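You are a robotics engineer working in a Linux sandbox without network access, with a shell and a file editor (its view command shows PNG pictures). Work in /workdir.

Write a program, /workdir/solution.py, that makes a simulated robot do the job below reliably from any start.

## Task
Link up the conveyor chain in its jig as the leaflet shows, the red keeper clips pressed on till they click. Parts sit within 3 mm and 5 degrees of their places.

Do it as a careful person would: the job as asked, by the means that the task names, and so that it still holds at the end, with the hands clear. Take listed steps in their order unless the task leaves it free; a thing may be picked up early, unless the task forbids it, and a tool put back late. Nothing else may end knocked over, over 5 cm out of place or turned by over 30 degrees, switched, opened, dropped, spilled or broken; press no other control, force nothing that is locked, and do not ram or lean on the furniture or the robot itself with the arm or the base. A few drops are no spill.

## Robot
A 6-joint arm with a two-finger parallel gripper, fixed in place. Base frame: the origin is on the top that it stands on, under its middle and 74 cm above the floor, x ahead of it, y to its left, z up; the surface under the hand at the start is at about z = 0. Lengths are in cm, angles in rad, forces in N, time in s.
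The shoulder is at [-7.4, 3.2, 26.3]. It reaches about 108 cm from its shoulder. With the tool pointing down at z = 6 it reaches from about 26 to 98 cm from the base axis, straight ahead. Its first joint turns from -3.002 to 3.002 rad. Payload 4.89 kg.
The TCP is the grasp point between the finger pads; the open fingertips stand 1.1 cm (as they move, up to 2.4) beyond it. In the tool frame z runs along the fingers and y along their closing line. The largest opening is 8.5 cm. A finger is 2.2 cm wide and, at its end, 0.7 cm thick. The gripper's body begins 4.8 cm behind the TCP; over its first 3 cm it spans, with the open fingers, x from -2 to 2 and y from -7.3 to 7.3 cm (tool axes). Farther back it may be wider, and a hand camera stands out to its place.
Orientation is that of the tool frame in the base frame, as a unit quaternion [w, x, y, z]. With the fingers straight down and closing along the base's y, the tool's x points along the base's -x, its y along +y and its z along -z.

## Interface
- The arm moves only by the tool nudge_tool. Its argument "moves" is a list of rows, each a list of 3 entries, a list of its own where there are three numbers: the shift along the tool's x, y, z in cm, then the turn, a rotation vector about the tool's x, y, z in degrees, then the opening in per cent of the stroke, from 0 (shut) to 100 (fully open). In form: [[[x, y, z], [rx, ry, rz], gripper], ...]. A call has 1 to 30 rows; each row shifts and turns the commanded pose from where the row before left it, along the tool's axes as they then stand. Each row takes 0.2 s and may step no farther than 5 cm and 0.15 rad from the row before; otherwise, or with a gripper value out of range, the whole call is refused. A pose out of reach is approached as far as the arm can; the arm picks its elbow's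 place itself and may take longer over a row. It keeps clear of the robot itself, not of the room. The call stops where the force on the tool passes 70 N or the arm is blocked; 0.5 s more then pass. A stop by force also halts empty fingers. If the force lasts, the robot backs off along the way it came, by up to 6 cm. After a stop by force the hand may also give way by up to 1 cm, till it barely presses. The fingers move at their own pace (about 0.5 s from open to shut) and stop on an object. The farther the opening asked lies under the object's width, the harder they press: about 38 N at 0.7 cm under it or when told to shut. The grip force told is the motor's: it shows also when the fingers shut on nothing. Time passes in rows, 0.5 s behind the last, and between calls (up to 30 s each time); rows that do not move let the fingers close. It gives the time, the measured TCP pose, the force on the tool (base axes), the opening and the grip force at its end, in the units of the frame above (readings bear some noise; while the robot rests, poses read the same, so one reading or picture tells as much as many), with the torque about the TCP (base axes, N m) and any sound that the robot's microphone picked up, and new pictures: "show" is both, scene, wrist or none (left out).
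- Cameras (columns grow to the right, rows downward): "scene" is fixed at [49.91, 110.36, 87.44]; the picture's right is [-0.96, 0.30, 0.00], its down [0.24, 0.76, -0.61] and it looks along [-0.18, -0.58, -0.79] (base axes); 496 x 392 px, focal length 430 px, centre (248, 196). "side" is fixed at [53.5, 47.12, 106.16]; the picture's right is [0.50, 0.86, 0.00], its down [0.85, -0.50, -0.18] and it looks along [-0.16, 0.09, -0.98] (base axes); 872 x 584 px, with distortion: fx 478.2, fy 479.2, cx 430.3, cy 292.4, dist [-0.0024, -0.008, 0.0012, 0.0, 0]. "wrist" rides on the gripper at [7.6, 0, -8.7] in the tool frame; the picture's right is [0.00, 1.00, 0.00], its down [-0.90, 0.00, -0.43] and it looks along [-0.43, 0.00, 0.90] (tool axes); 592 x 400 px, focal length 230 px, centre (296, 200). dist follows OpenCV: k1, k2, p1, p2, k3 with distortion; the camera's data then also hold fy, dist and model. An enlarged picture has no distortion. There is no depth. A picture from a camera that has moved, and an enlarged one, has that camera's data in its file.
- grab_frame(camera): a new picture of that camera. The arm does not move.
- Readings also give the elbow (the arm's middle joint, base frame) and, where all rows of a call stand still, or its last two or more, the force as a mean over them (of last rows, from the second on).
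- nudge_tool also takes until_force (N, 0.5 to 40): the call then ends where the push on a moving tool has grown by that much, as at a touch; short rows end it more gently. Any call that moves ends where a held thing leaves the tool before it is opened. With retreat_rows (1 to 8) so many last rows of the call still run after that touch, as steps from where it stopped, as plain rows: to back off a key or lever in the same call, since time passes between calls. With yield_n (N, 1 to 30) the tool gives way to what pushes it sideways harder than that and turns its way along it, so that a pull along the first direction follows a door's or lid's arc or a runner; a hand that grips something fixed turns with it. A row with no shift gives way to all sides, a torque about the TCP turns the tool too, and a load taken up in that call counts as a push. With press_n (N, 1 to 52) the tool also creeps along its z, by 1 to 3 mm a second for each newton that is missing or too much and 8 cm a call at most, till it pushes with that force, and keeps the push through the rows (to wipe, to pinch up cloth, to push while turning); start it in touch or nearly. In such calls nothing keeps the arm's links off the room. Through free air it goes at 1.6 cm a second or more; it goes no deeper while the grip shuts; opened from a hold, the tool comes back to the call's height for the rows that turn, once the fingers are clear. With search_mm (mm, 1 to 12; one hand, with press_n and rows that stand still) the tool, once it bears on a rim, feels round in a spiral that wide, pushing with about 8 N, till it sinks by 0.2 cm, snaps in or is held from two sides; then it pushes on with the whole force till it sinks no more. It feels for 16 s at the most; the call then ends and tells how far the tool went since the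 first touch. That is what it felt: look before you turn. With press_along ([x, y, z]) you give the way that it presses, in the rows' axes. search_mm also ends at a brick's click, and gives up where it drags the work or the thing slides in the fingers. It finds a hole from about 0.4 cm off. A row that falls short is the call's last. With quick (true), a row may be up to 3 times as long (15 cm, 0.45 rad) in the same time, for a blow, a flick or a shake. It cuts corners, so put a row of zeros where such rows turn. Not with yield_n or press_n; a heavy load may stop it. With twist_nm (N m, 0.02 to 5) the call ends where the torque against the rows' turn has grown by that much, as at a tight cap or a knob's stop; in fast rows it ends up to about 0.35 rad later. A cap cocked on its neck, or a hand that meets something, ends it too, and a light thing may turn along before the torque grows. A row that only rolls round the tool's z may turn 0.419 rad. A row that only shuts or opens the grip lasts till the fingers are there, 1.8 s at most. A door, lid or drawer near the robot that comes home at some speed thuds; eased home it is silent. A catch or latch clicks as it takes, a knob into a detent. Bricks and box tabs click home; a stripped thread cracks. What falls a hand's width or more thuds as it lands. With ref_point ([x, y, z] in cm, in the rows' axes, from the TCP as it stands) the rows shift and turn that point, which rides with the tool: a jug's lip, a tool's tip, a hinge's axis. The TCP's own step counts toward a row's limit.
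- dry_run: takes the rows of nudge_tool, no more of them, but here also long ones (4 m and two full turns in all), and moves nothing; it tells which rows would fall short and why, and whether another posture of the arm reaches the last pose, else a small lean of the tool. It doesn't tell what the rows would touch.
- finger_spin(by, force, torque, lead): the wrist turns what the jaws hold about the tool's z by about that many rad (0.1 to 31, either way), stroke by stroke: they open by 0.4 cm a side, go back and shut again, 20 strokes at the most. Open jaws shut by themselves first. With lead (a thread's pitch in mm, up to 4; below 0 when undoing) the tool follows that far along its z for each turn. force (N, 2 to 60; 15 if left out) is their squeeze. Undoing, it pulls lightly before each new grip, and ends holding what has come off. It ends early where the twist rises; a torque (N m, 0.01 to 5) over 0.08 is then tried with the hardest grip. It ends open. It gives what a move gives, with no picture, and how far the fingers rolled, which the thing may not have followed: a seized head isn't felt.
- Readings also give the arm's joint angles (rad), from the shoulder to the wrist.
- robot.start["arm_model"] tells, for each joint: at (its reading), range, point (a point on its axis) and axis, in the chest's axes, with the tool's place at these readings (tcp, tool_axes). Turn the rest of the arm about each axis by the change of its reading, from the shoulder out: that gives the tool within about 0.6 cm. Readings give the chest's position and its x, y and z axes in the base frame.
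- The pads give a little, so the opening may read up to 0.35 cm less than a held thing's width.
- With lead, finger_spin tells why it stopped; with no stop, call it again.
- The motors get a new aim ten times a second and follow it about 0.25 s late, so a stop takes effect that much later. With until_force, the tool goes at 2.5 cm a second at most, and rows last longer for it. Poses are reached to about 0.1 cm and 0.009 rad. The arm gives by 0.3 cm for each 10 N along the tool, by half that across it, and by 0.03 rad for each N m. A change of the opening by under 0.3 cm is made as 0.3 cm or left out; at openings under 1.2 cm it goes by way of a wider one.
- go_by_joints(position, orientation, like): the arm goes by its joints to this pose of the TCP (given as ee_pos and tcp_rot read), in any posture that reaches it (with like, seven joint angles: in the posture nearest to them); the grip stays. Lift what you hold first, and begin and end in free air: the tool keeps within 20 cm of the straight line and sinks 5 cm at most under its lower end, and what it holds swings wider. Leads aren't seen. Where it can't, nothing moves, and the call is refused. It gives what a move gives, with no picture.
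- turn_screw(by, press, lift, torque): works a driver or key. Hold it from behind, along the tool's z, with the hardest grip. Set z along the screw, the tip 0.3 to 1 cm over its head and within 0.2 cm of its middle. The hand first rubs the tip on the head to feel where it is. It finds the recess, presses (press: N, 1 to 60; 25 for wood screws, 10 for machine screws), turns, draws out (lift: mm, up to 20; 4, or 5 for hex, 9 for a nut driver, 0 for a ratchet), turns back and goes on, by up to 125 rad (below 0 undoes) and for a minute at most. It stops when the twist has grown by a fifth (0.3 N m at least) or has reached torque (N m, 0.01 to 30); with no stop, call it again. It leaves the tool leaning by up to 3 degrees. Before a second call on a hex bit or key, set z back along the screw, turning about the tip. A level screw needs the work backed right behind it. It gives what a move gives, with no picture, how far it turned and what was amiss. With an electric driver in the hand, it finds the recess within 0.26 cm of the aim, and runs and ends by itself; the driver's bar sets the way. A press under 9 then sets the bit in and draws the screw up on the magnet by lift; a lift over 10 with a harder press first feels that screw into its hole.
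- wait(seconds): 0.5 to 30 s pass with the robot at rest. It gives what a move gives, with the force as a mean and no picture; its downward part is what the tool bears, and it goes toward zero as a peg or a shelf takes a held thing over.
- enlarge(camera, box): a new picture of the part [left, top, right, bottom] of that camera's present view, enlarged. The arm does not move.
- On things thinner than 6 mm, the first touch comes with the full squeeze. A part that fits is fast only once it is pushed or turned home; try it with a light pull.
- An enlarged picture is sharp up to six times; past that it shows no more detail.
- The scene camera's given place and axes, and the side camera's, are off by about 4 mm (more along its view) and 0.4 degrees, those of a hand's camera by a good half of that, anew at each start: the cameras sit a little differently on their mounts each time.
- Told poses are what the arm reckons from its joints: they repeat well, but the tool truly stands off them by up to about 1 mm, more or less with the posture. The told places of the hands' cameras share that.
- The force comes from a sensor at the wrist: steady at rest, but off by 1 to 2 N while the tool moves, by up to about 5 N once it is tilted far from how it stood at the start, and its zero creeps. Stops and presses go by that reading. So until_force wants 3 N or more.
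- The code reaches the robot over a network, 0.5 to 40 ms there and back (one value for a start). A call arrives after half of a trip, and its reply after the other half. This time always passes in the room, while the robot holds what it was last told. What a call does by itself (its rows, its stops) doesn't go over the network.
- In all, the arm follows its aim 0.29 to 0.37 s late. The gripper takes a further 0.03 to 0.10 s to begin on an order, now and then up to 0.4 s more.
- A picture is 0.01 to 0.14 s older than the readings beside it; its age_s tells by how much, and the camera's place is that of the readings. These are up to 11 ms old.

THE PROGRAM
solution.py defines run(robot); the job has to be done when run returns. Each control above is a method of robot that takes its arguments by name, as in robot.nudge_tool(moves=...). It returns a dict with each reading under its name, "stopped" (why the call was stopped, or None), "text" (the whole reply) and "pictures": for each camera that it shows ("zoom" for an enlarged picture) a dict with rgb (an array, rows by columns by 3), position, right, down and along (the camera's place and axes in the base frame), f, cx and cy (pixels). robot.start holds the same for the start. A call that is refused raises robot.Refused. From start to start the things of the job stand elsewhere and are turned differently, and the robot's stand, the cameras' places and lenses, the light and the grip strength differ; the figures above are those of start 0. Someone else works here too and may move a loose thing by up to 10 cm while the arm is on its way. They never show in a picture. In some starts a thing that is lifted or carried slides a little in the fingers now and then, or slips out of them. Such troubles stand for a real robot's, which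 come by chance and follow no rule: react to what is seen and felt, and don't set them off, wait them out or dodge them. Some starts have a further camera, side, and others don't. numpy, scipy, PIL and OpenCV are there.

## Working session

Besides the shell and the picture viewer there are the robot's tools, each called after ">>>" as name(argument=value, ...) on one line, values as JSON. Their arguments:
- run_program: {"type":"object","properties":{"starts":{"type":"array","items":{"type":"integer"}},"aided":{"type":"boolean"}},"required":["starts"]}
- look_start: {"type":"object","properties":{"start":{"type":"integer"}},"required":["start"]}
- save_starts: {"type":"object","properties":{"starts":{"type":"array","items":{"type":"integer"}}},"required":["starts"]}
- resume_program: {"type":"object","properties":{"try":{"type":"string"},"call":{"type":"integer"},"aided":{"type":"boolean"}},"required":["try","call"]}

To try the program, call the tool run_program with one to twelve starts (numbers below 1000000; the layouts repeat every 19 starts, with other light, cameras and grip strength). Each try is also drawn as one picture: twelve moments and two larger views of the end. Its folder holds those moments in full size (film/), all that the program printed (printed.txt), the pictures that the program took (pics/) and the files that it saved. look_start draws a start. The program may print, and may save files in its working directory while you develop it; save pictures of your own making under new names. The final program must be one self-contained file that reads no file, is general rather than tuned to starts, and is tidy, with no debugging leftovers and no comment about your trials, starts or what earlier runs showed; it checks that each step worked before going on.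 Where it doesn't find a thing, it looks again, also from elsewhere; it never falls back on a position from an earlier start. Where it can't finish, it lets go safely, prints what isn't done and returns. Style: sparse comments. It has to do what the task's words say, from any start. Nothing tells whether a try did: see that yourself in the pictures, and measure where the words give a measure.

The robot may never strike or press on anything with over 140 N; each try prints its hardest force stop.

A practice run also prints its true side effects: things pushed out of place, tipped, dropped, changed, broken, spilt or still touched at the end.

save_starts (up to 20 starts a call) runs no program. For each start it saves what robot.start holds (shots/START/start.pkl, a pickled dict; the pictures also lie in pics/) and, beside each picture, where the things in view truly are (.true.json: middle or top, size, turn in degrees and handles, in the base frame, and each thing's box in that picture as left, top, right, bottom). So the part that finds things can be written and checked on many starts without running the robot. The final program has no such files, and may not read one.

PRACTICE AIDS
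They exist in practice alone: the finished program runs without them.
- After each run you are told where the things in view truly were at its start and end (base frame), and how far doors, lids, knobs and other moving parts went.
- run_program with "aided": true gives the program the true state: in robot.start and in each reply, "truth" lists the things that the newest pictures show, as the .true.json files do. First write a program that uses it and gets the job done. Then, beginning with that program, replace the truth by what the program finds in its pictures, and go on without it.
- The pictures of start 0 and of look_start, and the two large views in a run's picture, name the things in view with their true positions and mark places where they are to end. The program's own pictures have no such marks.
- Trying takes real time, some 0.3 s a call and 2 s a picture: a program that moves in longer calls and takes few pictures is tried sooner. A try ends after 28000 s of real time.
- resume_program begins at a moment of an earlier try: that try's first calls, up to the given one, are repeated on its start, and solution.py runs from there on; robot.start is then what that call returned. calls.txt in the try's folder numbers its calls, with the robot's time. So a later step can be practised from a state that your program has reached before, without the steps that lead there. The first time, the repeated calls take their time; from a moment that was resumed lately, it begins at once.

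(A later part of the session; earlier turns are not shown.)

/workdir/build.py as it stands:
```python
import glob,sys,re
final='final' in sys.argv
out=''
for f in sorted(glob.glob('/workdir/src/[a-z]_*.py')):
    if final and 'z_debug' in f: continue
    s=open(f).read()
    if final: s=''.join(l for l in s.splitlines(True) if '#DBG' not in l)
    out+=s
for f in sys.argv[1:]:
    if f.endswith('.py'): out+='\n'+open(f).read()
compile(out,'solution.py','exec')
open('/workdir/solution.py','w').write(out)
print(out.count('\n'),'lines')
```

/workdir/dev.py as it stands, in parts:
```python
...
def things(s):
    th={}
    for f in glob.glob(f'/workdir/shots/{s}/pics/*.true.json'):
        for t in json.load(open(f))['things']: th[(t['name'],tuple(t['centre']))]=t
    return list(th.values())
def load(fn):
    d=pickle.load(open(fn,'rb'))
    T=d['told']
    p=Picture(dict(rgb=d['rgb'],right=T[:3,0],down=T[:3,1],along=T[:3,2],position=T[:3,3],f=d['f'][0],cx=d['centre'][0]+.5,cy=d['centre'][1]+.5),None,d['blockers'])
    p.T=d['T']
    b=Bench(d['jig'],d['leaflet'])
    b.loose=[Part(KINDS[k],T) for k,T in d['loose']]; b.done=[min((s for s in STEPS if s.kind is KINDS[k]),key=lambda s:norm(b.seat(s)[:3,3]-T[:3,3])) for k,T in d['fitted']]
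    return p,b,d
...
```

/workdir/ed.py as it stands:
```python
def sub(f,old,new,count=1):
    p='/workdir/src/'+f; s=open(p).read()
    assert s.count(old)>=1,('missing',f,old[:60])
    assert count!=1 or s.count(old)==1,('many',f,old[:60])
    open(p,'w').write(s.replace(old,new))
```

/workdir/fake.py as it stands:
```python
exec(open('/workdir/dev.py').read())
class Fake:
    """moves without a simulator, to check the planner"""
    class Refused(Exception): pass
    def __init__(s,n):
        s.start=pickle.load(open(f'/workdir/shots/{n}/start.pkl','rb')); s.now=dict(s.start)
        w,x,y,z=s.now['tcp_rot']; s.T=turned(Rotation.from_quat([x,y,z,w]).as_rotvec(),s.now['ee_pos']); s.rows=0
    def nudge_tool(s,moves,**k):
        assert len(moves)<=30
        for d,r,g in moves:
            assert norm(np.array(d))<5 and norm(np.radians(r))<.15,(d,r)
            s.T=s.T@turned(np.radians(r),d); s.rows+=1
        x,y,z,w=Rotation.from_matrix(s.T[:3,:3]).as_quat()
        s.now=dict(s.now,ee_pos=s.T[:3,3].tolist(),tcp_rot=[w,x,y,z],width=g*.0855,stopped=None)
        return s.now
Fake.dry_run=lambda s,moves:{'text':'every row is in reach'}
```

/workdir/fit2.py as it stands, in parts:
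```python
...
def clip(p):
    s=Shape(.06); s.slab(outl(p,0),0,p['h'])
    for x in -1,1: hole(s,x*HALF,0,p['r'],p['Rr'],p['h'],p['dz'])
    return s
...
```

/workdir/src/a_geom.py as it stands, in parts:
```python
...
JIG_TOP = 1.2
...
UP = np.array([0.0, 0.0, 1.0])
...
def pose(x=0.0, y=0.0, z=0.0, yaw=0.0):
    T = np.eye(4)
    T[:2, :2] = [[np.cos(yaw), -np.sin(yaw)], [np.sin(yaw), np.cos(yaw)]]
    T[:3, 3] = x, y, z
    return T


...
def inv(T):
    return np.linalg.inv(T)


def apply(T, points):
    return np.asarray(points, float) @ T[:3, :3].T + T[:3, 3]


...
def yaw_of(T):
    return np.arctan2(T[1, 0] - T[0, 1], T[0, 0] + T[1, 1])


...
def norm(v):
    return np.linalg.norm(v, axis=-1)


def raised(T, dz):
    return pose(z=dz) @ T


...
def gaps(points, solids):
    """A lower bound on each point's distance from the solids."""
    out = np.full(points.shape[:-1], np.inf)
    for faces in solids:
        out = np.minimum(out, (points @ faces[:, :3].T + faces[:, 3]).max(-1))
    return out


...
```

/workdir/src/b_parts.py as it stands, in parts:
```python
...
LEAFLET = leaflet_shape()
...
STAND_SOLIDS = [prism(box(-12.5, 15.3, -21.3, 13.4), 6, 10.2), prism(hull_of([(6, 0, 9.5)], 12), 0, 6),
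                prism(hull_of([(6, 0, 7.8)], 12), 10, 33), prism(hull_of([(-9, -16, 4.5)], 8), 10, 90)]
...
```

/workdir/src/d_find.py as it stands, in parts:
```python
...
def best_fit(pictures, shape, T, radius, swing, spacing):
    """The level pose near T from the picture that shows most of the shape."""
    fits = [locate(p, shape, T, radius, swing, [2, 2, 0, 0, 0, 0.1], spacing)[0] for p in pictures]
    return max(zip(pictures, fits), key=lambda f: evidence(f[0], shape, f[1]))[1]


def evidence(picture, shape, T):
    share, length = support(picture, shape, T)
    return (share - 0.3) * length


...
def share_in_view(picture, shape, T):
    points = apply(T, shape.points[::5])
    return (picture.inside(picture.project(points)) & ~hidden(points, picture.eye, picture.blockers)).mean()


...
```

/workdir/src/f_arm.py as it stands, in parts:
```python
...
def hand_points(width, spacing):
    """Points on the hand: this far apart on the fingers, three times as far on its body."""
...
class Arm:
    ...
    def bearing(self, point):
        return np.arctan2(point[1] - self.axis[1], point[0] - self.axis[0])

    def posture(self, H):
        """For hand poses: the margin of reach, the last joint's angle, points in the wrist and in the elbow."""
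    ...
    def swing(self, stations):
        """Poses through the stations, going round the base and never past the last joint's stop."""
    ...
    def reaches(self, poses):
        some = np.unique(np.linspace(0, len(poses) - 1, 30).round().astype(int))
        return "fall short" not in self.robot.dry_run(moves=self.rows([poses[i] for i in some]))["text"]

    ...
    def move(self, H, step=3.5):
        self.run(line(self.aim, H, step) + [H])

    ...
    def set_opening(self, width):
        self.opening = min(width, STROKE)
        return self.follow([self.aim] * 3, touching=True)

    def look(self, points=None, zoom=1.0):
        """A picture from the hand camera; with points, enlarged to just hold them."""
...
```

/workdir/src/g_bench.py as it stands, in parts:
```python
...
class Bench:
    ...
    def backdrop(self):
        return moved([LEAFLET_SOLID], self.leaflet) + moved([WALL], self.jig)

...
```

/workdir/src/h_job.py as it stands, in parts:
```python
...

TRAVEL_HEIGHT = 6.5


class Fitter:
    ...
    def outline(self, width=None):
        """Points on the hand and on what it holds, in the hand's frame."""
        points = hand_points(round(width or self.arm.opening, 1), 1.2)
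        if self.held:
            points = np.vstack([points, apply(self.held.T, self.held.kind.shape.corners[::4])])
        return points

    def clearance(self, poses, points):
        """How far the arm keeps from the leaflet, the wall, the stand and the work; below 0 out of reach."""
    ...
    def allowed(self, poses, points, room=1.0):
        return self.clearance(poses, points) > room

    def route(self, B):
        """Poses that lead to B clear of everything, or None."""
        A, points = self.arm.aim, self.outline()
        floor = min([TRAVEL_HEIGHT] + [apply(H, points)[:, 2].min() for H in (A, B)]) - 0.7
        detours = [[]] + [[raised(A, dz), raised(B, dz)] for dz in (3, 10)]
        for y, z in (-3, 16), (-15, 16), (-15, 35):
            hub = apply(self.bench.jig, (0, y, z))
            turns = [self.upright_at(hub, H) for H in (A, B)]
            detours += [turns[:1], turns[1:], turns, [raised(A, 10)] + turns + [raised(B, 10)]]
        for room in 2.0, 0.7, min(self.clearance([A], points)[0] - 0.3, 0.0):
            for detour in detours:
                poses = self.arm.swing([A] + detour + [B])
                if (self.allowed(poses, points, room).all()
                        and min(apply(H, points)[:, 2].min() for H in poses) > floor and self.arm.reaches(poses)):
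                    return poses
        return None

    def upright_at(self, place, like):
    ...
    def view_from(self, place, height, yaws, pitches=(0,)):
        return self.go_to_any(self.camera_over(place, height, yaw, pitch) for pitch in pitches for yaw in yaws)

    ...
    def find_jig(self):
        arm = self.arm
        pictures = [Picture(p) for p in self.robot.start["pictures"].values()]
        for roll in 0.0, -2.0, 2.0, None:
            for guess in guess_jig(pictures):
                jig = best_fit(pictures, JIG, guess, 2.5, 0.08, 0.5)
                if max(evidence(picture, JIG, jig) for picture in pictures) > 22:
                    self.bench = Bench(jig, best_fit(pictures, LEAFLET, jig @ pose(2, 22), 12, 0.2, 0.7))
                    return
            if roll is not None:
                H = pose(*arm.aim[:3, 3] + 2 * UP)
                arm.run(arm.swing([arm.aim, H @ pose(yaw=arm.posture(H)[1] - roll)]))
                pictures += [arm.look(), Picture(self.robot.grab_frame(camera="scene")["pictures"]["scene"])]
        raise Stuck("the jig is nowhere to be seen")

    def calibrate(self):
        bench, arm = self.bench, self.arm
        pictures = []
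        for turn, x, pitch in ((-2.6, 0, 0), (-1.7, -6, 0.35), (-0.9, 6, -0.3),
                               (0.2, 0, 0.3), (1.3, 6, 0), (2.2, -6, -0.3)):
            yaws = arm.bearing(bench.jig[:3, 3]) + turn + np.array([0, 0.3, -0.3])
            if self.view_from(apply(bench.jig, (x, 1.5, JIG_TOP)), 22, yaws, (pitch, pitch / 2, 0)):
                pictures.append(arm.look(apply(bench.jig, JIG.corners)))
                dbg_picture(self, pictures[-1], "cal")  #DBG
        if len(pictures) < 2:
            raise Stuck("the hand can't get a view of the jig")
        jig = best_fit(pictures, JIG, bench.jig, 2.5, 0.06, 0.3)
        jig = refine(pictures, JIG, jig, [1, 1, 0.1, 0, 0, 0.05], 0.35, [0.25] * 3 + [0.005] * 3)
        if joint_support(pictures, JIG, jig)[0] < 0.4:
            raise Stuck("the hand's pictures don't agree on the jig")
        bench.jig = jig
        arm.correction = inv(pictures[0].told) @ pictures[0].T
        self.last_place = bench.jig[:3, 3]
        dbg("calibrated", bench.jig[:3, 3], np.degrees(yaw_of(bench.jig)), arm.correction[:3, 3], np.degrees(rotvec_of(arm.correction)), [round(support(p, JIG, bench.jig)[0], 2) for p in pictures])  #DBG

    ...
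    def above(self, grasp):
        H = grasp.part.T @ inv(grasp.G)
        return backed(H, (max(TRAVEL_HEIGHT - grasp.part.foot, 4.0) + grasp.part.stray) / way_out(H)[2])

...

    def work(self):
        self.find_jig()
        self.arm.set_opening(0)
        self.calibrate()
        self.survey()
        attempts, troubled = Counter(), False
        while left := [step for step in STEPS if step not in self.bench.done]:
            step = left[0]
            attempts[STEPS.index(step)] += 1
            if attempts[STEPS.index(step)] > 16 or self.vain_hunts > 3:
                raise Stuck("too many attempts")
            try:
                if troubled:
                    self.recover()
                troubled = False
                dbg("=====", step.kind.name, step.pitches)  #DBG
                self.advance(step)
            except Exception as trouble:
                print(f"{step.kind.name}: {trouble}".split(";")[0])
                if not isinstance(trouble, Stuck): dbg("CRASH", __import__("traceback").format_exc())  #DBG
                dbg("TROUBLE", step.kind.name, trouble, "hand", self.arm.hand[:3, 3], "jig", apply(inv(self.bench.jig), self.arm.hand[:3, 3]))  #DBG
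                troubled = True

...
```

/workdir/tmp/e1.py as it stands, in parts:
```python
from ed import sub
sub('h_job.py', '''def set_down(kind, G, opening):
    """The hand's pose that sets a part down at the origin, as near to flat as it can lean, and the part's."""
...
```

```bash
cd /workdir && cat > tmp/e2.py <<'EOF'
from ed import sub
sub('h_job.py', '''        for room in 2.0, 0.7, min(self.clearance([A], points)[0] - 0.3, 0.0):
            for detour in detours:
                poses = self.arm.swing([A] + detour + [B])
                if (self.allowed(poses, points, room).all()
                        and min(apply(H, points)[:, 2].min() for H in poses) > floor and self.arm.reaches(poses)):
                    return poses
        return None
''', '''        tight, least = [], min(self.clearance([A], points)[0] - 0.3, 0.0)
        for i, detour in enumerate(detours):
            poses = self.arm.swing([A] + detour + [B])
            clear = self.clearance(poses, points)
            if clear.min() > least and min(apply(H, points)[:, 2].min() for H in poses) > floor:
                if clear.min() < 2:
                    tight.append((0.5 * i + (np.maximum(2 - clear, 0) ** 2).sum(), poses))
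                elif self.arm.reaches(poses):
                    return poses
        return next((poses for _, poses in sorted(tight, key=lambda way: way[0]) if self.arm.reaches(poses)), None)
''')
sub('h_job.py', '''        """Poses that lead to B clear of everything, or None."""''', '''        """Poses that lead to B with room to spare, else by the least tight way, or None."""''')
sub('h_job.py', '''                H = pose(*arm.aim[:3, 3] + 2 * UP)
''', '''                H = pose(*arm.aim[:3, 3])
''')
sub('h_job.py', '''    def work(self):
        self.find_jig()
''', '''    def work(self):
        # The open fingers may stand astride the leaflet.
        self.arm.move(raised(self.arm.aim, max(LEAFLET.corners[:, 2].max() + 7 - self.arm.aim[2, 3], 0)))
        self.find_jig()
''')
EOF
PYTHONPATH=. python tmp/e2.py && cat > t47.py <<'EOF'
exec(open('/workdir/fake.py').read())
import os
def dbg(*a): pass
dbg_picture=dbg_call=lambda *a,**k:None
mode=sys.argv[1]
B=pickle.load(open('tmp/benches.pkl','rb'))
def true_leaflet(s):
    for k in sorted(int(x) for x in os.listdir('shots') if x.isdigit()):
        if k%19==s%19:
            for t in things(k):
                if t['name']=='leaflet': return pose(*t['centre'][:2],0,np.radians(t['yaw']))@pose(0,-9.65)
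class Done(Exception): pass
for s in sorted(int(x) for x in os.listdir('shots') if x.isdigit()):
    if s<200: continue
    r=Fake(s); r.now['text']=''
    if mode=='noside': r.start['pictures'].pop('side',None)
    f=Fitter(r); arm=f.arm; H0=arm.hand
    def nolook(*a,**k): raise Done()
    arm.look=nolook
    arm.move(raised(arm.aim, max(LEAFLET.corners[:, 2].max() + 7 - arm.aim[2, 3], 0)))
    try: f.find_jig()
    except Done: print(s,s%19,H0[:3,3].round(0),'JIG NOT FOUND AT ONCE',flush=True); continue
    b=f.bench; TL=true_leaflet(s)
    je=inv(B[s%19][0])@b.jig
    le=np.abs(apply(inv(TL)@b.leaflet,LEAFLET.corners)-LEAFLET.corners).max(0) if TL is not None else np.zeros(3)
    arm.set_opening(0); poses=[arm.aim]; run0=arm.run
    arm.run=lambda p:(poses.extend(p),run0(p))
    n=0
    for turn, x, pitch in ((-2.6, 0, 0), (-1.7, -6, 0.35), (-0.9, 6, -0.3),(0.2, 0, 0.3), (1.3, 6, 0), (2.2, -6, -0.3)):
        yaws = arm.bearing(b.jig[:3, 3]) + turn + np.array([0, 0.3, -0.3])
        n+=f.view_from(apply(b.jig, (x, 1.5, JIG_TOP)), 22, yaws, (pitch, pitch / 2, 0))
    if TL is not None: b.leaflet=TL
    c=f.clearance(poses,f.outline())
    flag=norm(je[:2,3])>2 or le.max()>1.5 or n<4 or c.min()<1.2
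    print(s,s%19,H0[:3,3].round(0),'jig %.1f'%norm(je[:2,3]),'leaf',le.round(1),'views',n,'clear %.1f first %.1f'%(c.min(),c[0]),'<<<' if flag else '',flush=True)
EOF
(OMP_NUM_THREADS=1 python t47.py side > tmp/o_side.txt 2>&1 &) ; OMP_NUM_THREADS=1 timeout 570 python t47.py noside > tmp/o_noside.txt 2>&1; wc -l tmp/o_*side.txt; grep -E "<<<|NOT|Error" tmp/o_side.txt tmp/o_noside.txt
```

```text
   81 tmp/o_noside.txt
   69 tmp/o_side.txt
  150 total
tmp/o_side.txt:224 15 [49. 18. 28.] jig 0.9 leaf [1.1 3.1 0. ] views 6 clear 2.3 first 2.3 <<<
tmp/o_side.txt:402 3 [35. 12. 16.] jig 0.6 leaf [0.1 0.5 0. ] views 6 clear -3.3 first -3.3 <<<
tmp/o_side.txt:424 6 [ 42. -17.  31.] jig 0.5 leaf [1.  2.3 0. ] views 6 clear 6.5 first 6.5 <<<
tmp/o_side.txt:431 13 [ 40. -18.  30.] jig 0.8 leaf [1.1 0.3 0. ] views 6 clear -0.4 first -0.4 <<<
tmp/o_side.txt:433 15 [ 46. -22.  31.] jig 1.2 leaf [0.3 1.6 0. ] views 6 clear 5.2 first 5.2 <<<
tmp/o_side.txt:452 15 [ 53. -10.  26.] jig 0.9 leaf [10.3  0.2  0. ] views 6 clear 4.0 first 4.0 <<<
tmp/o_noside.txt:224 15 [49. 18. 28.] jig 0.5 leaf [1.1 3.1 0. ] views 6 clear 2.5 first 2.5 <<<
tmp/o_noside.txt:402 3 [35. 12. 16.] JIG NOT FOUND AT ONCE
tmp/o_noside.txt:404 5 [42. 26. 34.] jig 1.3 leaf [2.9 2.2 0. ] views 6 clear 11.5 first 11.8 <<<
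tmp/o_noside.txt:412 13 [ 44. -39.  31.] jig 1.0 leaf [1.7 0.5 0. ] views 6 clear 9.5 first 16.1 <<<
tmp/o_noside.txt:423 5 [39. 40. 27.] jig 1.9 leaf [1.8 1.7 0. ] views 6 clear 10.5 first 12.0 <<<
tmp/o_noside.txt:424 6 [ 42. -17.  31.] jig 0.3 leaf [1.  2.3 0. ] views 6 clear 5.6 first 5.6 <<<
tmp/o_noside.txt:431 13 [ 40. -18.  30.] jig 1.1 leaf [1.1 0.3 0. ] views 6 clear -0.2 first -0.2 <<<
tmp/o_noside.txt:433 15 [ 46. -22.  31.] jig 0.7 leaf [0.3 1.5 0. ] views 6 clear 4.8 first 4.8 <<<
tmp/o_noside.txt:442 5 [40. 19. 34.] JIG NOT FOUND AT ONCE
tmp/o_noside.txt:451 14 [ 50. -10.  25.] jig 0.4 leaf [0.2 1.8 0. ] views 6 clear 17.5 first 19.7 <<<
tmp/o_noside.txt:452 15 [ 53. -10.  26.] jig 1.8 leaf [10.3  0.2  0. ] views 6 clear 4.1 first 4.1 <<<
tmp/o_noside.txt:456 0 [39. 42. 31.] jig 0.2 leaf [1.  1.7 0. ] views 6 clear 11.1 first 14.3 <<<
tmp/o_noside.txt:464 8 [ 56. -30.  31.] jig 0.6 leaf [2.3 0.8 0. ] views 6 clear 16.4 first 31.2 <<<
tmp/o_noside.txt:471 15 [ 41. -20.  35.] jig 0.7 leaf [0.7 0.8 0. ] views 6 clear 1.1 first 1.1 <<<
tmp/o_noside.txt:475 0 [-14.  45.  30.] jig 0.7 leaf [0.8 0.9 0. ] views 6 clear -2.1 first -2.1 <<<
tmp/o_noside.txt:478 3 [ 55. -11.  34.] jig 0.3 leaf [0.1 1.6 0. ] views 6 clear 12.6 first 20.0 <<<
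```

```bash
cd /workdir && grep -E "<<<|NOT|Error" tmp/o_side.txt | tail -5; cat > t48.py <<'EOF'
exec(open('/workdir/fake.py').read())
import os
def dbg(*a): pass
def true_leaflet(s):
    for k in sorted(int(x) for x in os.listdir('shots') if x.isdigit()):
        if k%19==s%19:
            for t in things(k):
                if t['name']=='leaflet': return pose(*t['centre'][:2],0,np.radians(t['yaw']))@pose(0,-9.65)
if __name__=='__main__':
  for run in sorted(glob.glob('runs/036_start*')):
    s=int(run.split('start')[1]); TL=true_leaflet(s); out=[]
    for fn in sorted(glob.glob(run+'/p*_survey.pkl'))[:4]:
        p,b,d=load(fn); t=time.time()
        L=best_fit([p],LEAFLET,b.jig@pose(2,22),12,0.2,0.7)
        le=np.abs(apply(inv(TL)@L,LEAFLET.corners)-LEAFLET.corners).max(0)
        out.append('view %.2f ev %.0f err %.1f %.1f'%(share_in_view(p,LEAFLET,TL),evidence(p,LEAFLET,L),*le[:2]))
    print(s,(inv(b.jig)@TL)[:2,3].round(1),round(np.degrees(yaw_of(inv(b.jig)@TL))),' | '.join(out),round(time.time()-t,1),flush=True)
EOF
python t48.py
```

```text
431 13 [ 40. -18.  30.] jig 0.8 leaf [1.1 0.3 0. ] views 6 clear -0.4 first -0.4 <<<
433 15 [ 46. -22.  31.] jig 1.2 leaf [0.3 1.6 0. ] views 6 clear 5.2 first 5.2 <<<
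452 15 [ 53. -10.  26.] jig 0.9 leaf [10.3  0.2  0. ] views 6 clear 4.0 first 4.0 <<<
471 15 [ 41. -20.  35.] jig 0.7 leaf [0.7 0.8 0. ] views 6 clear 1.1 first 1.1 <<<
475 0 [-14.  45.  30.] jig 0.7 leaf [0.2 0.3 0. ] views 6 clear -2.1 first -2.1 <<<
212 [ 1.6 23.4] 0 view 0.00 ev 2 err 10.8 5.9 | view 0.00 ev -0 err 0.4 1.5 | view 0.43 ev 39 err 0.1 0.3 | view 0.37 ev 40 err 0.2 0.3 0.1
213 [ 1.1 24.3] 1 view 0.04 ev 9 err 0.2 0.1 | view 0.00 ev -0 err 1.2 2.6 | view 0.33 ev 47 err 0.0 0.1 0.1
214 [ 0.9 23.5] 2 view 0.00 ev -0 err 1.7 2.2 | view 0.00 ev -0 err 1.7 2.2 | view 0.26 ev 43 err 0.0 0.1 | view 0.16 ev 29 err 0.4 0.1 0.1
215 [-3.7 23.9] 0 view 0.31 ev 49 err 0.1 0.1 | view 0.03 ev 7 err 0.2 0.3 | view 0.37 ev 47 err 0.2 0.2 0.2
216 [-0.  22.8] 0 view 0.01 ev -9 err 6.5 13.2 | view 0.00 ev -0 err 2.0 0.8 | view 0.41 ev 52 err 0.2 0.2 | view 0.00 ev -0 err 2.0 0.8 0.0
217 [-0.3 21.9] -2 view 0.00 ev -0 err 2.3 0.9 | view 0.00 ev -0 err 2.3 0.9 | view 0.44 ev 60 err 0.1 0.2 0.1
218 [-1.3 19.4] 0 view 0.00 ev -0 err 3.3 2.7 | view 0.00 ev -0 err 3.3 2.7 | view 0.65 ev 74 err 0.0 0.0 0.1
219 [-0.7 22.8] 1 view 0.00 ev -0 err 3.0 1.2 | view 0.00 ev -0 err 3.0 1.2 | view 0.10 ev 20 err 0.0 0.0 | view 0.44 ev 62 err 0.0 0.2 0.1
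220 [ 1.1 19.8] 3 view 0.07 ev 14 err 0.1 0.0 | view 0.00 ev -0 err 2.1 3.3 | view 0.36 ev 33 err 0.3 0.5 0.1
221 [-3.9 21.5] -1 view 0.10 ev 17 err 0.1 0.4 | view 0.00 ev -0 err 5.9 1.0 | view 0.38 ev 30 err 0.3 0.2 0.1
222 [10.  23.4] 1 view 0.28 ev 23 err 10.8 0.2 | view 0.02 ev 5 err 2.8 7.0 0.1
223 [-2.  23.1] 0 view 0.06 ev 13 err 0.1 0.3 | view 0.00 ev -0 err 4.0 1.1 | view 0.41 ev 54 err 0.1 0.1 0.1
```

```bash
cd /workdir && cat > t49.py <<'EOF'
exec(open('/workdir/t48.py').read().split("if __name__")[0])
B=pickle.load(open('tmp/benches.pkl','rb'))
for s in sorted(int(x) for x in os.listdir('shots') if x.isdigit()):
    r=Fake(s); f=Fitter(r); f.bench=b=Bench(B[s%19][0],true_leaflet(s)); H0=f.arm.hand
    out=[]; worst=9
    for H in H0, raised(H0,max(33.6-H0[2,3],0)):
        m,roll,wr,el=f.arm.posture(H)
        L,W=b.backdrop()
        t=dict(reach=20*m,wl=gaps(wr,[L]).min()-6,ww=gaps(wr,[W]).min()-6,ws=gaps(wr,STAND_SOLIDS).min()-6,el=gaps(el,[L]).min()-7.5,ew=gaps(el,[W]).min()-7.5,hl=gaps(apply(H,hand_points(8.5,1.2)),[L]).min(),hw=gaps(apply(H,hand_points(8.5,1.2)),[W]).min())
        out.append({k:round(float(v),1) for k,v in t.items() if v<3}); worst=min(worst,*t.values())
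    if worst<2 or H0[2,3]<23: print(s,s%19,H0[:3,3].round(0),'jig',apply(inv(b.jig),H0[:3,3]).round(0),'base',apply(inv(b.jig),f.arm.axis).round(0),out, 'elbow',np.round(r.start['elbow']), el[1].round(0))
EOF
python t49.py; grep -n "45" src/b_parts.py
```

```text
38 0 [-13.  37.  43.] jig [-18.  35.  43.] base [-55.  17.  26.] [{'hw': -0.4}, {'hw': -0.4}] elbow [  7. -10.  67.] [  9. -10.  68.]
55 17 [-22.  42.  26.] jig [-13.  35.  26.] base [-55.   6.  26.] [{'hl': 1.2, 'hw': 0.3}, {'hw': 0.3}] elbow [ 4.  4. 69.] [ 7.  1. 69.]
224 15 [49. 18. 28.] jig [-5. 36. 28.] base [-48.  18.  26.] [{'hl': 2.9, 'hw': 1.9}, {'hw': 1.9}] elbow [ 5.  1. 69.] [ 3. -1. 69.]
402 3 [35. 12. 16.] jig [-22.   2.  16.] base [-51.  13.  26.] [{}, {'ew': -2.5}] elbow [-3.  1. 68.] [-15.   0.  64.]
431 13 [ 40. -18.  30.] jig [-14.  -1.  30.] base [-48.  17.  26.] [{'ew': 0.9}, {'ew': 0.1}] elbow [-1.  9. 67.] [-3.  8. 67.]
463 7 [-11.  37.  26.] jig [-18.  33.  26.] base [-55.  17.  26.] [{'hl': 2.1, 'hw': 1.7}, {'hw': 1.7}] elbow [ 6. -6. 68.] [ 8. -9. 68.]
471 15 [ 41. -20.  35.] jig [-14.  -3.  35.] base [-48.  18.  26.] [{'ew': 1.1}, {'ew': 1.1}] elbow [-0.  8. 68.] [-1.  7. 68.]
475 0 [-14.  45.  30.] jig [-10.  37.  30.] base [-55.  17.  26.] [{'ww': 2.5, 'hl': 2.6, 'hw': -1.5}, {'ww': 2.5, 'hw': -1.5}] elbow [ 5.  1. 69.] [ 7.  0. 69.]
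3:def plate_outline(wide, r=1.145):
77:        shape.loop(hull_of([(x * 19.2, 5.52, 0.45)]), 1.32)
106:WALL = prism(box(-200, 200, 45, 90), -10, 200)
144:                 for a in np.radians([-45, -30, -15, 0, 15, 30, 45])])
154:            + [Grip(x, 0, ACROSS, 1.77, z, 1.5 + z) for x in (-2.4, -1.6, 0, 1.6, 2.4) for z in (0.2, 0.45)])
```

```bash
cd /workdir && cat > tmp/e3.py <<'EOF'
from ed import sub
sub('h_job.py', '''        # The open fingers may stand astride the leaflet.
        self.arm.move(raised(self.arm.aim, max(LEAFLET.corners[:, 2].max() + 7 - self.arm.aim[2, 3], 0)))
        self.find_jig()
        self.arm.set_opening(0)
''', '''        self.find_jig()
        self.find_leaflet()
''')
sub('h_job.py', '''                H = pose(*arm.aim[:3, 3])
                arm.run(arm.swing([arm.aim, H @ pose(yaw=arm.posture(H)[1] - roll)]))
''', '''                arm.move(raised(arm.aim, np.clip(OVER_LEAFLET - arm.aim[2, 3], 0, 10 * (roll == 0))))
                H = pose(*arm.aim[:3, 3])
                arm.run(arm.swing([arm.aim, H @ pose(yaw=arm.posture(H)[1] - roll)]))
''')
sub('h_job.py', '''                    self.bench = Bench(jig, best_fit(pictures, LEAFLET, jig @ pose(2, 22), 12, 0.2, 0.7))
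''', '''                    self.bench = Bench(jig, leaflet_in(pictures, jig))
''')
sub('h_job.py', '''    def calibrate(self):
''', '''    def find_leaflet(self):
        """Places the leaflet more exactly, by a view from above."""
        arm, bench = self.arm, self.bench
        if apply(inv(bench.jig), arm.aim[:3, 3])[1] > 10:
            # The open fingers may stand astride its top.
            arm.move(raised(arm.aim, max(OVER_LEAFLET - arm.aim[2, 3], 0)))
        arm.set_opening(0)
        for x, y, turn in (2, 20, np.pi / 2), (8, 14, np.pi / 2), (2, 24, -np.pi / 2):
            if self.view_from(apply(bench.jig, (x, y, 0)), 46, yaw_of(bench.jig) + turn + np.array([0, 0.3, -0.3])):
                picture = arm.look()
                dbg_picture(self, picture, "leaflet")  #DBG
                leaflet = leaflet_in([picture], bench.jig)
                dbg("leaflet", apply(leaflet, (0, 9.65, 0)), np.degrees(yaw_of(leaflet)), "was", apply(bench.leaflet, (0, 9.65, 0)), evidence(picture, LEAFLET, leaflet))  #DBG
                if evidence(picture, LEAFLET, leaflet) > 25:
                    bench.leaflet = leaflet
                    return

    def calibrate(self):
''')
sub('h_job.py', '''TRAVEL_HEIGHT = 6.5
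''', '''TRAVEL_HEIGHT = 6.5
OVER_LEAFLET = LEAFLET.corners[:, 2].max() + 7
''')
sub('d_find.py', '''def evidence(picture, shape, T):''', '''def leaflet_in(pictures, jig):
    """The leaflet's pose: it stands behind the rack."""
    return best_fit(pictures, LEAFLET, jig @ pose(2, 22), 12, 0.2, 0.7)


def evidence(picture, shape, T):''')
EOF
PYTHONPATH=. python tmp/e3.py && cat > t50.py <<'EOF'
exec(open('/workdir/t48.py').read().split("if __name__")[0])
B=pickle.load(open('tmp/benches.pkl','rb'))
dbg_call=lambda *a:None
class Done(Exception): pass
cnt=Counter()
for s in sorted(int(x) for x in os.listdir('shots') if x.isdigit()):
    r=Fake(s); r.now['text']=''; f=Fitter(r); f.bench=b=Bench(B[s%19][0],true_leaflet(s)); arm=f.arm; H0=arm.hand
    def nolook(*a,**k): raise Done()
    arm.look=nolook
    poses=[]; run0=arm.run
    arm.run=lambda p:(poses.extend(p),run0(p))
    try: f.find_leaflet(); print(s,'NO VIEW'); continue
    except Done: pass
    c=f.clearance(poses,f.outline()); c0=f.clearance([H0],f.outline())[0]
    J=inv(b.jig)@arm.aim
    key=(s%19,tuple(J[:3,3].round(0).tolist()),round(np.degrees(yaw_of(J)))); cnt[key]+=1
    gl=min(gaps(apply(H,f.outline()),b.backdrop()[:1]).min() for H in poses[3:])
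    if c.min()<2 or gl<5: print(s,s%19,'start %.1f min %.1f leaflet gap %.1f'%(c0,c.min(),gl),len(poses),'rows; low',min(H[2,3] for H in poses).round(0))
print(sorted(cnt.items()))
print(np.array([(inv(B[s][0])@true_leaflet(s))[:2,3] for s in range(19)]).round(0).T)
EOF
python t50.py
```

```text
38 0 start -0.4 min -0.4 leaflet gap 10.8 50 rows; low 16.0
47 9 start 4.4 min 4.9 leaflet gap 4.9 15 rows; low 31.0
55 17 start 0.3 min 0.3 leaflet gap 4.6 49 rows; low 16.0
224 15 start -0.7 min 1.7 leaflet gap 4.9 16 rows; low 31.0
463 7 start 1.4 min 1.7 leaflet gap 5.5 50 rows; low 16.0
475 0 start -1.5 min -1.5 leaflet gap 6.1 47 rows; low 16.0
[((0, (2.0, 18.0, 37.0), 90), 7), ((1, (2.0, 18.0, 37.0), 90), 7), ((2, (2.0, 18.0, 37.0), 90), 6), ((3, (2.0, 18.0, 37.0), 90), 6), ((3, (2.0, 19.0, 37.0), 90), 1), ((4, (2.0, 18.0, 37.0), 90), 7), ((5, (2.0, 18.0, 37.0), 90), 6), ((6, (2.0, 18.0, 37.0), 90), 6), ((7, (2.0, 18.0, 37.0), 90), 6), ((8, (2.0, 18.0, 37.0), 90), 5), ((9, (2.0, 18.0, 37.0), 90), 6), ((10, (2.0, 18.0, 37.0), 90), 6), ((11, (2.0, 18.0, 37.0), 90), 6), ((12, (2.0, 18.0, 37.0), 90), 6), ((13, (2.0, 18.0, 37.0), 90), 6), ((14, (2.0, 18.0, 37.0), 90), 6), ((15, (2.0, 18.0, 37.0), 90), 7), ((16, (2.0, 18.0, 37.0), 90), 6), ((17, (2.0, 18.0, 37.0), 90), 6), ((18, (2.0, 18.0, 37.0), 90), 7)]
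[[-1.  0.  8.  1.  2.  1. -4. -0. -1. -1. -1.  1. -4. 11. -2.  4.  7. -5. -2.]
 [24. 23. 20. 24. 24. 23. 24. 23. 22. 20. 23. 20. 21. 23. 23. 22. 24. 23. 24.]]
```

```bash
cd /workdir && cat > exp10.py <<'EOF'
_run = run
def run(robot):
    robot.start["pictures"].pop("side", None)
    _run(robot)
EOF
python build.py exp10.py
```

```text
1980 lines
```

>>> run_program(starts=[224,402,442,475,55,452,431])

```text
start 224: the program ran to its end; ended at 635 s after 370 calls; force stops 0; side effects: none; picture: runs/043_start224/film.png
truly, at the start (base frame, cm): wide pin link middle [38.5, -28.3, 2.1], turned 8.0 degrees; wide side plate middle [44.8, -3.3, 1.4], turned -2.0 degrees; narrow pin link middle [54.6, -29.0, 2.1], turned 150.0 degrees; narrow side plate middle [54.5, -4.8, 1.4], turned 0.0 degrees; wide pin link middle [23.4, -7.0, 2.1], turned 63.0 degrees; wide side plate middle [65.5, -4.0, 1.4], turned 0.0 degrees; black roller link middle [88.5, -31.4, 1.2], turned -74.0 degrees; black roller link middle [66.3, -36.3, 1.2], turned -138.0 degrees; black roller link middle [77.4, -30.7, 1.2], turned 137.0 degrees; black roller link middle [84.1, -16.6, 1.2], turned 64.0 degrees; yellow vee carrier middle [29.2, -18.1, 1.2], turned -13.0 degrees; yellow vee carrier middle [81.3, -8.3, 1.2], turned 8.0 degrees; red keeper clip middle [34.3, -38.0, 0.5], turned 107.0 degrees; red keeper clip middle [67.6, -24.4, 0.5], turned 54.0 degrees; red keeper clip middle [46.0, -28.4, 0.5], turned 90.0 degrees; leaflet middle [58.1, 13.1, 13.3], turned 0.0 degrees
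truly, at the end (base frame, cm): wide pin link middle [44.9, -16.3, 2.9], turned 0.0 degrees; wide side plate middle [44.8, -16.3, 3.8], turned 0.0 degrees; narrow pin link middle [55.0, -17.5, 2.9], turned 0.0 degrees; narrow side plate middle [55.0, -17.5, 3.8], turned 0.0 degrees; wide pin link middle [65.2, -16.3, 2.9], turned 0.0 degrees; wide side plate middle [65.2, -16.3, 3.8], turned 0.0 degrees; black roller link middle [70.3, -17.5, 2.4], turned -180.0 degrees; black roller link middle [49.9, -17.5, 2.4], turned 0.0 degrees; black roller link middle [60.1, -17.5, 2.4], turned -180.0 degrees; black roller link middle [39.8, -17.5, 2.4], turned 0.0 degrees; yellow vee carrier middle [44.9, -13.9, 2.4], turned 0.0 degrees; yellow vee carrier middle [65.2, -13.9, 2.4], turned 0.0 degrees; red keeper clip middle [65.2, -17.5, 4.5], turned -180.0 degrees; red keeper clip middle [55.0, -17.5, 4.5], turned 0.0 degrees; red keeper clip middle [44.9, -17.5, 4.5], turned -180.0 degrees; leaflet middle [58.1, 13.1, 13.3], turned 0.0 degrees
The chain is linked up and its three clips are on.

start 402: the program ran to its end; ended at 670 s after 419 calls; force stops 0; side effects: none; picture: runs/043_start402/film.png
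truly, at the start (base frame, cm): wide pin link middle [34.6, 4.0, 2.1], turned 145.0 degrees; wide side plate middle [34.1, 28.8, 1.4], turned 45.0 degrees; narrow pin link middle [21.0, 24.5, 2.1], turned 57.0 degrees; narrow side plate middle [41.7, 35.6, 1.4], turned 49.0 degrees; wide pin link middle [27.3, 17.5, 2.1], turned 159.0 degrees; wide side plate middle [49.0, 43.6, 1.4], turned 45.0 degrees; black roller link middle [81.5, 46.7, 1.2], turned 20.0 degrees; black roller link middle [73.2, 28.2, 1.2], turned 17.0 degrees; black roller link middle [65.0, 58.6, 1.2], turned -168.0 degrees; black roller link middle [73.9, 40.2, 1.2], turned 159.0 degrees; yellow vee carrier middle [47.7, 2.1, 1.2], turned -62.0 degrees; yellow vee carrier middle [59.0, 49.6, 1.2], turned 36.0 degrees; red keeper clip middle [55.8, 14.0, 0.5], turned 124.0 degrees; red keeper clip middle [71.5, 50.2, 0.5], turned -144.0 degrees; red keeper clip middle [87.1, 38.5, 0.5], turned -143.0 degrees; leaflet middle [28.9, 51.2, 13.3], turned 45.0 degrees
truly, at the end (base frame, cm): wide pin link middle [43.1, 20.2, 2.9], turned 45.0 degrees; wide side plate middle [43.1, 20.2, 3.8], turned 45.0 degrees; narrow pin link middle [51.1, 26.6, 2.9], turned 45.0 degrees; narrow side plate middle [51.1, 26.6, 3.8], turned 45.0 degrees; wide pin link middle [57.5, 34.7, 2.9], turned 45.0 degrees; wide side plate middle [57.5, 34.7, 3.8], turned 45.0 degrees; black roller link middle [61.9, 37.4, 2.4], turned 45.0 degrees; black roller link middle [47.5, 23.0, 2.4], turned 45.0 degrees; black roller link middle [40.3, 15.8, 2.4], turned -135.0 degrees; black roller link middle [54.7, 30.2, 2.4], turned -135.0 degrees; yellow vee carrier middle [41.3, 22.0, 2.4], turned 45.0 degrees;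 yellow vee carrier middle [55.7, 36.4, 2.4], turned 45.0 degrees; red keeper clip middle [51.1, 26.6, 4.5], turned -135.0 degrees; red keeper clip middle [43.9, 19.4, 4.5], turned -135.0 degrees; red keeper clip middle [58.3, 33.8, 4.5], turned -135.0 degrees; leaflet middle [28.9, 51.2, 13.3], turned 45.0 degrees
The chain is linked up and its three clips are on.

start 442: the program ran to its end; ended at 27 s after 14 calls; force stops 0; side effects: none; picture: runs/043_start442/film.png
truly, at the start (base frame, cm): wide pin link middle [35.6, 50.5, 2.1], turned 169.0 degrees; wide side plate middle [7.9, 44.2, 1.4], turned 92.0 degrees; narrow pin link middle [32.5, 33.5, 2.1], turned 64.0 degrees; narrow side plate middle [10.0, 55.0, 1.4], turned 90.0 degrees; wide pin link middle [10.4, 22.3, 2.1], turned 170.0 degrees; wide side plate middle [8.8, 65.5, 1.4], turned 90.0 degrees; black roller link middle [8.5, 89.0, 1.2], turned 16.0 degrees; black roller link middle [26.2, 81.9, 1.2], turned -117.0 degrees; black roller link middle [2.9, 61.8, 1.2], turned -86.0 degrees; black roller link middle [28.8, 90.7, 1.2], turned -155.0 degrees; yellow vee carrier middle [10.0, 32.1, 1.2], turned 40.0 degrees; yellow vee carrier middle [3.9, 76.3, 1.2], turned 114.0 degrees; red keeper clip middle [32.8, 40.7, 0.5], turned -169.0 degrees; red keeper clip middle [47.2, 75.1, 0.5], turned 118.0 degrees; red keeper clip middle [33.6, 68.9, 0.5], turned 34.0 degrees
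truly, at the end (base frame, cm): wide pin link middle [35.6, 50.5, 2.1], turned 169.0 degrees; wide side plate middle [7.9, 44.2, 1.4], turned 92.0 degrees; narrow pin link middle [32.5, 33.5, 2.1], turned 64.0 degrees; narrow side plate middle [10.0, 55.0, 1.4], turned 90.0 degrees; wide pin link middle [10.4, 22.3, 2.1], turned 170.0 degrees; wide side plate middle [8.8, 65.5, 1.4], turned 90.0 degrees; black roller link middle [8.5, 89.0, 1.2], turned 16.0 degrees; black roller link middle [26.2, 81.9, 1.2], turned -117.0 degrees; black roller link middle [2.9, 61.8, 1.2], turned -86.0 degrees; black roller link middle [28.8, 90.7, 1.2], turned -155.0 degrees; yellow vee carrier middle [10.0, 32.1, 1.2], turned 40.0 degrees; yellow vee carrier middle [3.9, 76.3, 1.2], turned 114.0 degrees; red keeper clip middle [32.8, 40.7, 0.5], turned -169.0 degrees; red keeper clip middle [47.2, 75.1, 0.5], turned 118.0 degrees; red keeper clip middle [33.6, 68.9, 0.5], turned 34.0 degrees
Stopped: the jig is nowhere to be seen
Not done: the narrow pin link at 0 pitches from the jig's middle
Not done: the wide pin link at -2 pitches from the jig's middle
Not done: the wide pin link at 2 pitches from the jig's middle
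Not done: the roller link at -1 pitches from the jig's middle
Not done: the roller link at 1 pitches from the jig's middle
Not done: the roller link at -3 pitches from the jig's middle
Not done: the roller link at 3 pitches from the jig's middle
Not done: the vee carrier at -2 pitches from the jig's middle
Not done: the vee carrier at 2 pitches from the jig's middle
Not done: the narrow side plate at 0 pitches from the jig's middle
Not done: the wide side plate at -2 pitches from the jig's middle
Not done: the wide side plate at 2 pitches from the jig's middle
Not done: the keeper clip at 0 pitches from the jig's middle
Not done: the keeper clip at -2 pitches from the jig's middle
Not done: the keeper clip at 2 pitches from the jig's middle

start 475: the program ran to its end; ended at 647 s after 381 calls; force stops 0; side effects: none; picture: runs/043_start475/film.png
truly, at the start (base frame, cm): wide pin link middle [40.3, 24.8, 2.1], turned 160.0 degrees; wide side plate middle [9.3, 44.2, 1.4], turned 96.0 degrees; narrow pin link middle [30.6, 37.2, 2.1], turned 59.0 degrees; narrow side plate middle [10.2, 55.0, 1.4], turned 90.0 degrees; wide pin link middle [5.9, 24.4, 2.1], turned -95.0 degrees; wide side plate middle [9.0, 65.5, 1.4], turned 90.0 degrees; black roller link middle [32.7, 85.9, 1.2], turned -165.0 degrees; black roller link middle [39.4, 62.5, 1.2], turned 39.0 degrees; black roller link middle [41.1, 71.9, 1.2], turned 173.0 degrees; black roller link middle [6.5, 75.8, 1.2], turned -158.0 degrees; yellow vee carrier middle [16.3, 29.4, 1.2], turned -134.0 degrees; yellow vee carrier middle [31.8, 75.7, 1.2], turned -75.0 degrees; red keeper clip middle [32.4, 52.6, 0.5], turned 24.0 degrees; red keeper clip middle [38.3, 35.3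, 0.5], turned 83.0 degrees; red keeper clip middle [20.5, 82.3, 0.5], turned 45.0 degrees; leaflet middle [-11.0, 54.6, 13.3], turned 89.0 degrees
truly, at the end (base frame, cm): wide pin link middle [21.3, 44.9, 2.9], turned 90.0 degrees; wide side plate middle [21.3, 44.9, 3.8], turned 90.0 degrees; narrow pin link middle [22.6, 55.0, 2.9], turned -90.0 degrees; narrow side plate middle [22.6, 55.0, 3.8], turned 90.0 degrees; wide pin link middle [21.3, 65.1, 2.9], turned 91.0 degrees; wide side plate middle [21.3, 65.1, 3.8], turned 91.0 degrees; black roller link middle [22.5, 70.2, 2.4], turned 90.0 degrees; black roller link middle [22.6, 49.9, 2.4], turned 90.0 degrees; black roller link middle [22.5, 60.1, 2.4], turned 90.0 degrees; black roller link middle [22.5, 39.8, 2.4], turned -90.0 degrees; yellow vee carrier middle [18.9, 44.9, 2.4], turned 90.0 degrees; yellow vee carrier middle [18.8, 65.1, 2.4], turned 91.0 degrees; red keeper clip middle [22.6, 55.0, 4.5], turned 90.0 degrees; red keeper clip middle [22.6, 44.9, 4.5], turned 90.0 degrees; red keeper clip middle [22.5, 65.1, 4.5], turned 91.0 degrees; leaflet middle [-11.0, 54.6, 13.3], turned 89.0 degrees
The chain is linked up and its three clips are on.

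start 55: the program ran to its end; ended at 691 s after 446 calls; force stops 0; side effects: none; picture: runs/043_start55/film.png
truly, at the start (base frame, cm): wide pin link middle [20.3, 34.3, 2.1], turned -146.0 degrees; wide side plate middle [-1.0, 44.0, 1.4], turned 91.0 degrees; narrow pin link middle [24.0, 20.6, 2.1], turned -71.0 degrees; narrow side plate middle [0.4, 54.6, 1.4], turned 91.0 degrees; wide pin link middle [8.3, 26.7, 2.1], turned -109.0 degrees; wide side plate middle [-1.2, 65.2, 1.4], turned 91.0 degrees; black roller link middle [33.6, 74.5, 1.2], turned -132.0 degrees; black roller link middle [23.7, 75.6, 1.2], turned 161.0 degrees; black roller link middle [22.7, 91.4, 1.2], turned 144.0 degrees; black roller link middle [3.1, 88.3, 1.2], turned -140.0 degrees; yellow vee carrier middle [-3.3, 26.6, 1.2], turned 131.0 degrees; yellow vee carrier middle [-7.2, 83.9, 1.2], turned 45.0 degrees; red keeper clip middle [38.0, 49.4, 0.5], turned 96.0 degrees; red keeper clip middle [24.8, 53.8, 0.5], turned -102.0 degrees; red keeper clip middle [-1.4, 74.3, 0.5], turned 15.0 degrees; leaflet middle [-20.3, 49.8, 13.3], turned 91.0 degrees
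truly, at the end (base frame, cm): wide pin link middle [11.3, 44.9, 2.9], turned 90.0 degrees; wide side plate middle [11.3, 44.8, 3.8], turned 90.0 degrees; narrow pin link middle [12.5, 55.0, 2.9], turned -90.0 degrees; narrow side plate middle [12.5, 55.0, 3.8], turned 90.0 degrees; wide pin link middle [11.3, 65.2, 2.9], turned 90.0 degrees; wide side plate middle [11.3, 65.2, 3.8], turned 90.0 degrees; black roller link middle [12.5, 60.1, 2.4], turned -90.0 degrees; black roller link middle [12.5, 49.9, 2.4], turned -90.0 degrees; black roller link middle [12.5, 70.3, 2.4], turned 90.0 degrees; black roller link middle [12.5, 39.8, 2.4], turned -90.0 degrees; yellow vee carrier middle [8.8, 65.2, 2.4], turned 90.0 degrees; yellow vee carrier middle [8.8, 44.8, 2.4], turned 90.0 degrees; red keeper clip middle [12.5, 44.9, 4.5], turned 90.0 degrees; red keeper clip middle [12.5, 55.0, 4.5], turned -90.0 degrees; red keeper clip middle [12.5, 65.2, 4.5], turned -90.0 degrees; leaflet middle [-20.3, 49.8, 13.3], turned 91.0 degrees
The chain is linked up and its three clips are on.

start 452: the program ran to its end; ended at 621 s after 378 calls; force stops 0; side effects: none; picture: runs/043_start452/film.png
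truly, at the start (base frame, cm): wide pin link middle [38.5, -28.3, 2.1], turned 8.0 degrees; wide side plate middle [44.8, -3.3, 1.4], turned -2.0 degrees; narrow pin link middle [54.6, -29.0, 2.1], turned 150.0 degrees; narrow side plate middle [54.5, -4.8, 1.4], turned 0.0 degrees; wide pin link middle [23.4, -7.0, 2.1], turned 63.0 degrees; wide side plate middle [65.5, -4.0, 1.4], turned 0.0 degrees; black roller link middle [88.5, -31.4, 1.2], turned -74.0 degrees; black roller link middle [66.3, -36.3, 1.2], turned -138.0 degrees; black roller link middle [77.4, -30.7, 1.2], turned 137.0 degrees; black roller link middle [84.1, -16.6, 1.2], turned 64.0 degrees; yellow vee carrier middle [29.2, -18.1, 1.2], turned -13.0 degrees; yellow vee carrier middle [81.3, -8.3, 1.2], turned 8.0 degrees; red keeper clip middle [34.3, -38.0, 0.5], turned 107.0 degrees; red keeper clip middle [67.6, -24.4, 0.5], turned 54.0 degrees; red keeper clip middle [46.0, -28.4, 0.5], turned 90.0 degrees; leaflet middle [58.3, 13.8, 13.3], turned 3.0 degrees
truly, at the end (base frame, cm): wide pin link middle [44.9, -16.3, 2.9], turned 0.0 degrees; wide side plate middle [44.9, -16.3, 3.8], turned 0.0 degrees; narrow pin link middle [55.0, -17.5, 2.9], turned 0.0 degrees; narrow side plate middle [55.0, -17.5, 3.8], turned 0.0 degrees; wide pin link middle [65.1, -16.3, 2.9], turned 0.0 degrees; wide side plate middle [65.2, -16.3, 3.8], turned 0.0 degrees; black roller link middle [70.2, -17.5, 2.4], turned -179.0 degrees; black roller link middle [49.9, -17.5, 2.4], turned 0.0 degrees; black roller link middle [60.1, -17.5, 2.4], turned 179.0 degrees; black roller link middle [39.8, -17.5, 2.4], turned 0.0 degrees; yellow vee carrier middle [44.9, -13.8, 2.4], turned 0.0 degrees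; yellow vee carrier middle [65.1, -13.9, 2.4], turned 0.0 degrees; red keeper clip middle [65.1, -17.6, 4.5], turned 180.0 degrees; red keeper clip middle [55.0, -17.5, 4.5], turned 0.0 degrees; red keeper clip middle [44.9, -17.5, 4.5], turned 180.0 degrees; leaflet middle [58.3, 13.8, 13.3], turned 3.0 degrees
The chain is linked up and its three clips are on.

start 431: the program ran to its end; ended at 759 s after 438 calls; force stops 0; side effects: none; picture: runs/043_start431/film.png
truly, at the start (base frame, cm): wide pin link middle [45.7, -44.7, 2.1], turned 22.0 degrees; wide side plate middle [44.2, -3.7, 1.4], turned -3.0 degrees; narrow pin link middle [35.2, 10.4, 2.1], turned -30.0 degrees; narrow side plate middle [55.1, -4.3, 1.4], turned 4.0 degrees; wide pin link middle [34.2, -5.0, 2.1], turned -130.0 degrees; wide side plate middle [65.5, -4.0, 1.4], turned 0.0 degrees; black roller link middle [80.9, -34.0, 1.2], turned -123.0 degrees; black roller link middle [72.6, 1.6, 1.2], turned 2.0 degrees; black roller link middle [84.5, -17.7, 1.2], turned 131.0 degrees; black roller link middle [78.2, -8.3, 1.2], turned 0.0 degrees; yellow vee carrier middle [23.2, -4.7, 1.2], turned 102.0 degrees; yellow vee carrier middle [89.0, -4.0, 1.2], turned 94.0 degrees; red keeper clip middle [66.3, -24.3, 0.5], turned 8.0 degrees; red keeper clip middle [43.6, -28.4, 0.5], turned -164.0 degrees; red keeper clip middle [59.6, -39.1, 0.5], turned 110.0 degrees
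truly, at the end (base frame, cm): wide pin link middle [44.9, -16.3, 2.9], turned 0.0 degrees; wide side plate middle [44.9, -16.3, 3.8], turned 0.0 degrees; narrow pin link middle [55.0, -17.6, 2.9], turned 180.0 degrees; narrow side plate middle [55.0, -17.5, 3.8], turned 180.0 degrees; wide pin link middle [65.1, -16.3, 2.9], turned 0.0 degrees; wide side plate middle [65.2, -16.3, 3.8], turned 0.0 degrees; black roller link middle [49.9, -17.6, 2.4], turned 180.0 degrees; black roller link middle [39.8, -17.5, 2.4], turned 0.0 degrees; black roller link middle [70.2, -17.5, 2.4], turned -180.0 degrees; black roller link middle [60.1, -17.6, 2.4], turned 0.0 degrees; yellow vee carrier middle [65.1, -13.9, 2.4], turned 1.0 degrees; yellow vee carrier middle [44.9, -13.9, 2.4], turned 0.0 degrees; red keeper clip middle [55.0, -17.6, 4.5], turned 0.0 degrees; red keeper clip middle [44.9, -17.6, 4.5], turned 180.0 degrees; red keeper clip middle [65.1, -17.6, 4.5], turned -180.0 degrees; leaflet middle [64.8, 15.6, 13.3], turned 1.0 degrees
roller link: stopped in row 9: the held thing left the tool
vee carrier: it is no longer where it was
The chain is linked up and its three clips are on.
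```

```bash
cd /workdir && grep -h "leaflet \[" runs/043_*/log.txt | cut -c1-150; ls runs/043_start442/pics; python -c "
import cv2,glob,numpy as np
fs=sorted(glob.glob('runs/043_start442/pics/*.png'))
ims=[cv2.resize(cv2.imread(f),(420,300)) for f in fs]
while len(ims)%3: ims.append(np.zeros_like(ims[0]))
cv2.imwrite('tmp/m.png',np.vstack([np.hstack(ims[i:i+3]) for i in range(0,len(ims),3)]))"
```

```text
[  3|   7] leaflet [57.991 12.895  0.   ] -0.247 was [57.799 11.816  0.   ] 75.326
[  6|  24] leaflet [28.733 51.057  0.   ] 44.603 was [29.349 50.425  0.   ] 59.868
[  2|   8] leaflet [64.551 15.818  0.   ] 0.478 was [65.933 15.378  0.   ] 56.177
[  2|   6] leaflet [58.821 13.611  0.   ] 2.552 was [48.033 13.138  0.   ] 53.692
[  4|  13] leaflet [-10.82   54.557   0.   ] 90.041 was [-10.379  53.913   0.   ] 58.027
[  4|  11] leaflet [-20.435  49.935   0.   ] 90.828 was [-20.776  49.944   0.   ] 60.677
000_scene.json
000_scene.png
000_side.json
000_side.png
000_wrist.json
000_wrist.png
003_zoom.json
003_zoom.png
004_scene.json
004_scene.png
008_zoom.json
008_zoom.png
009_scene.json
009_scene.png
014_zoom.json
014_zoom.png
015_scene.json
015_scene.png
```

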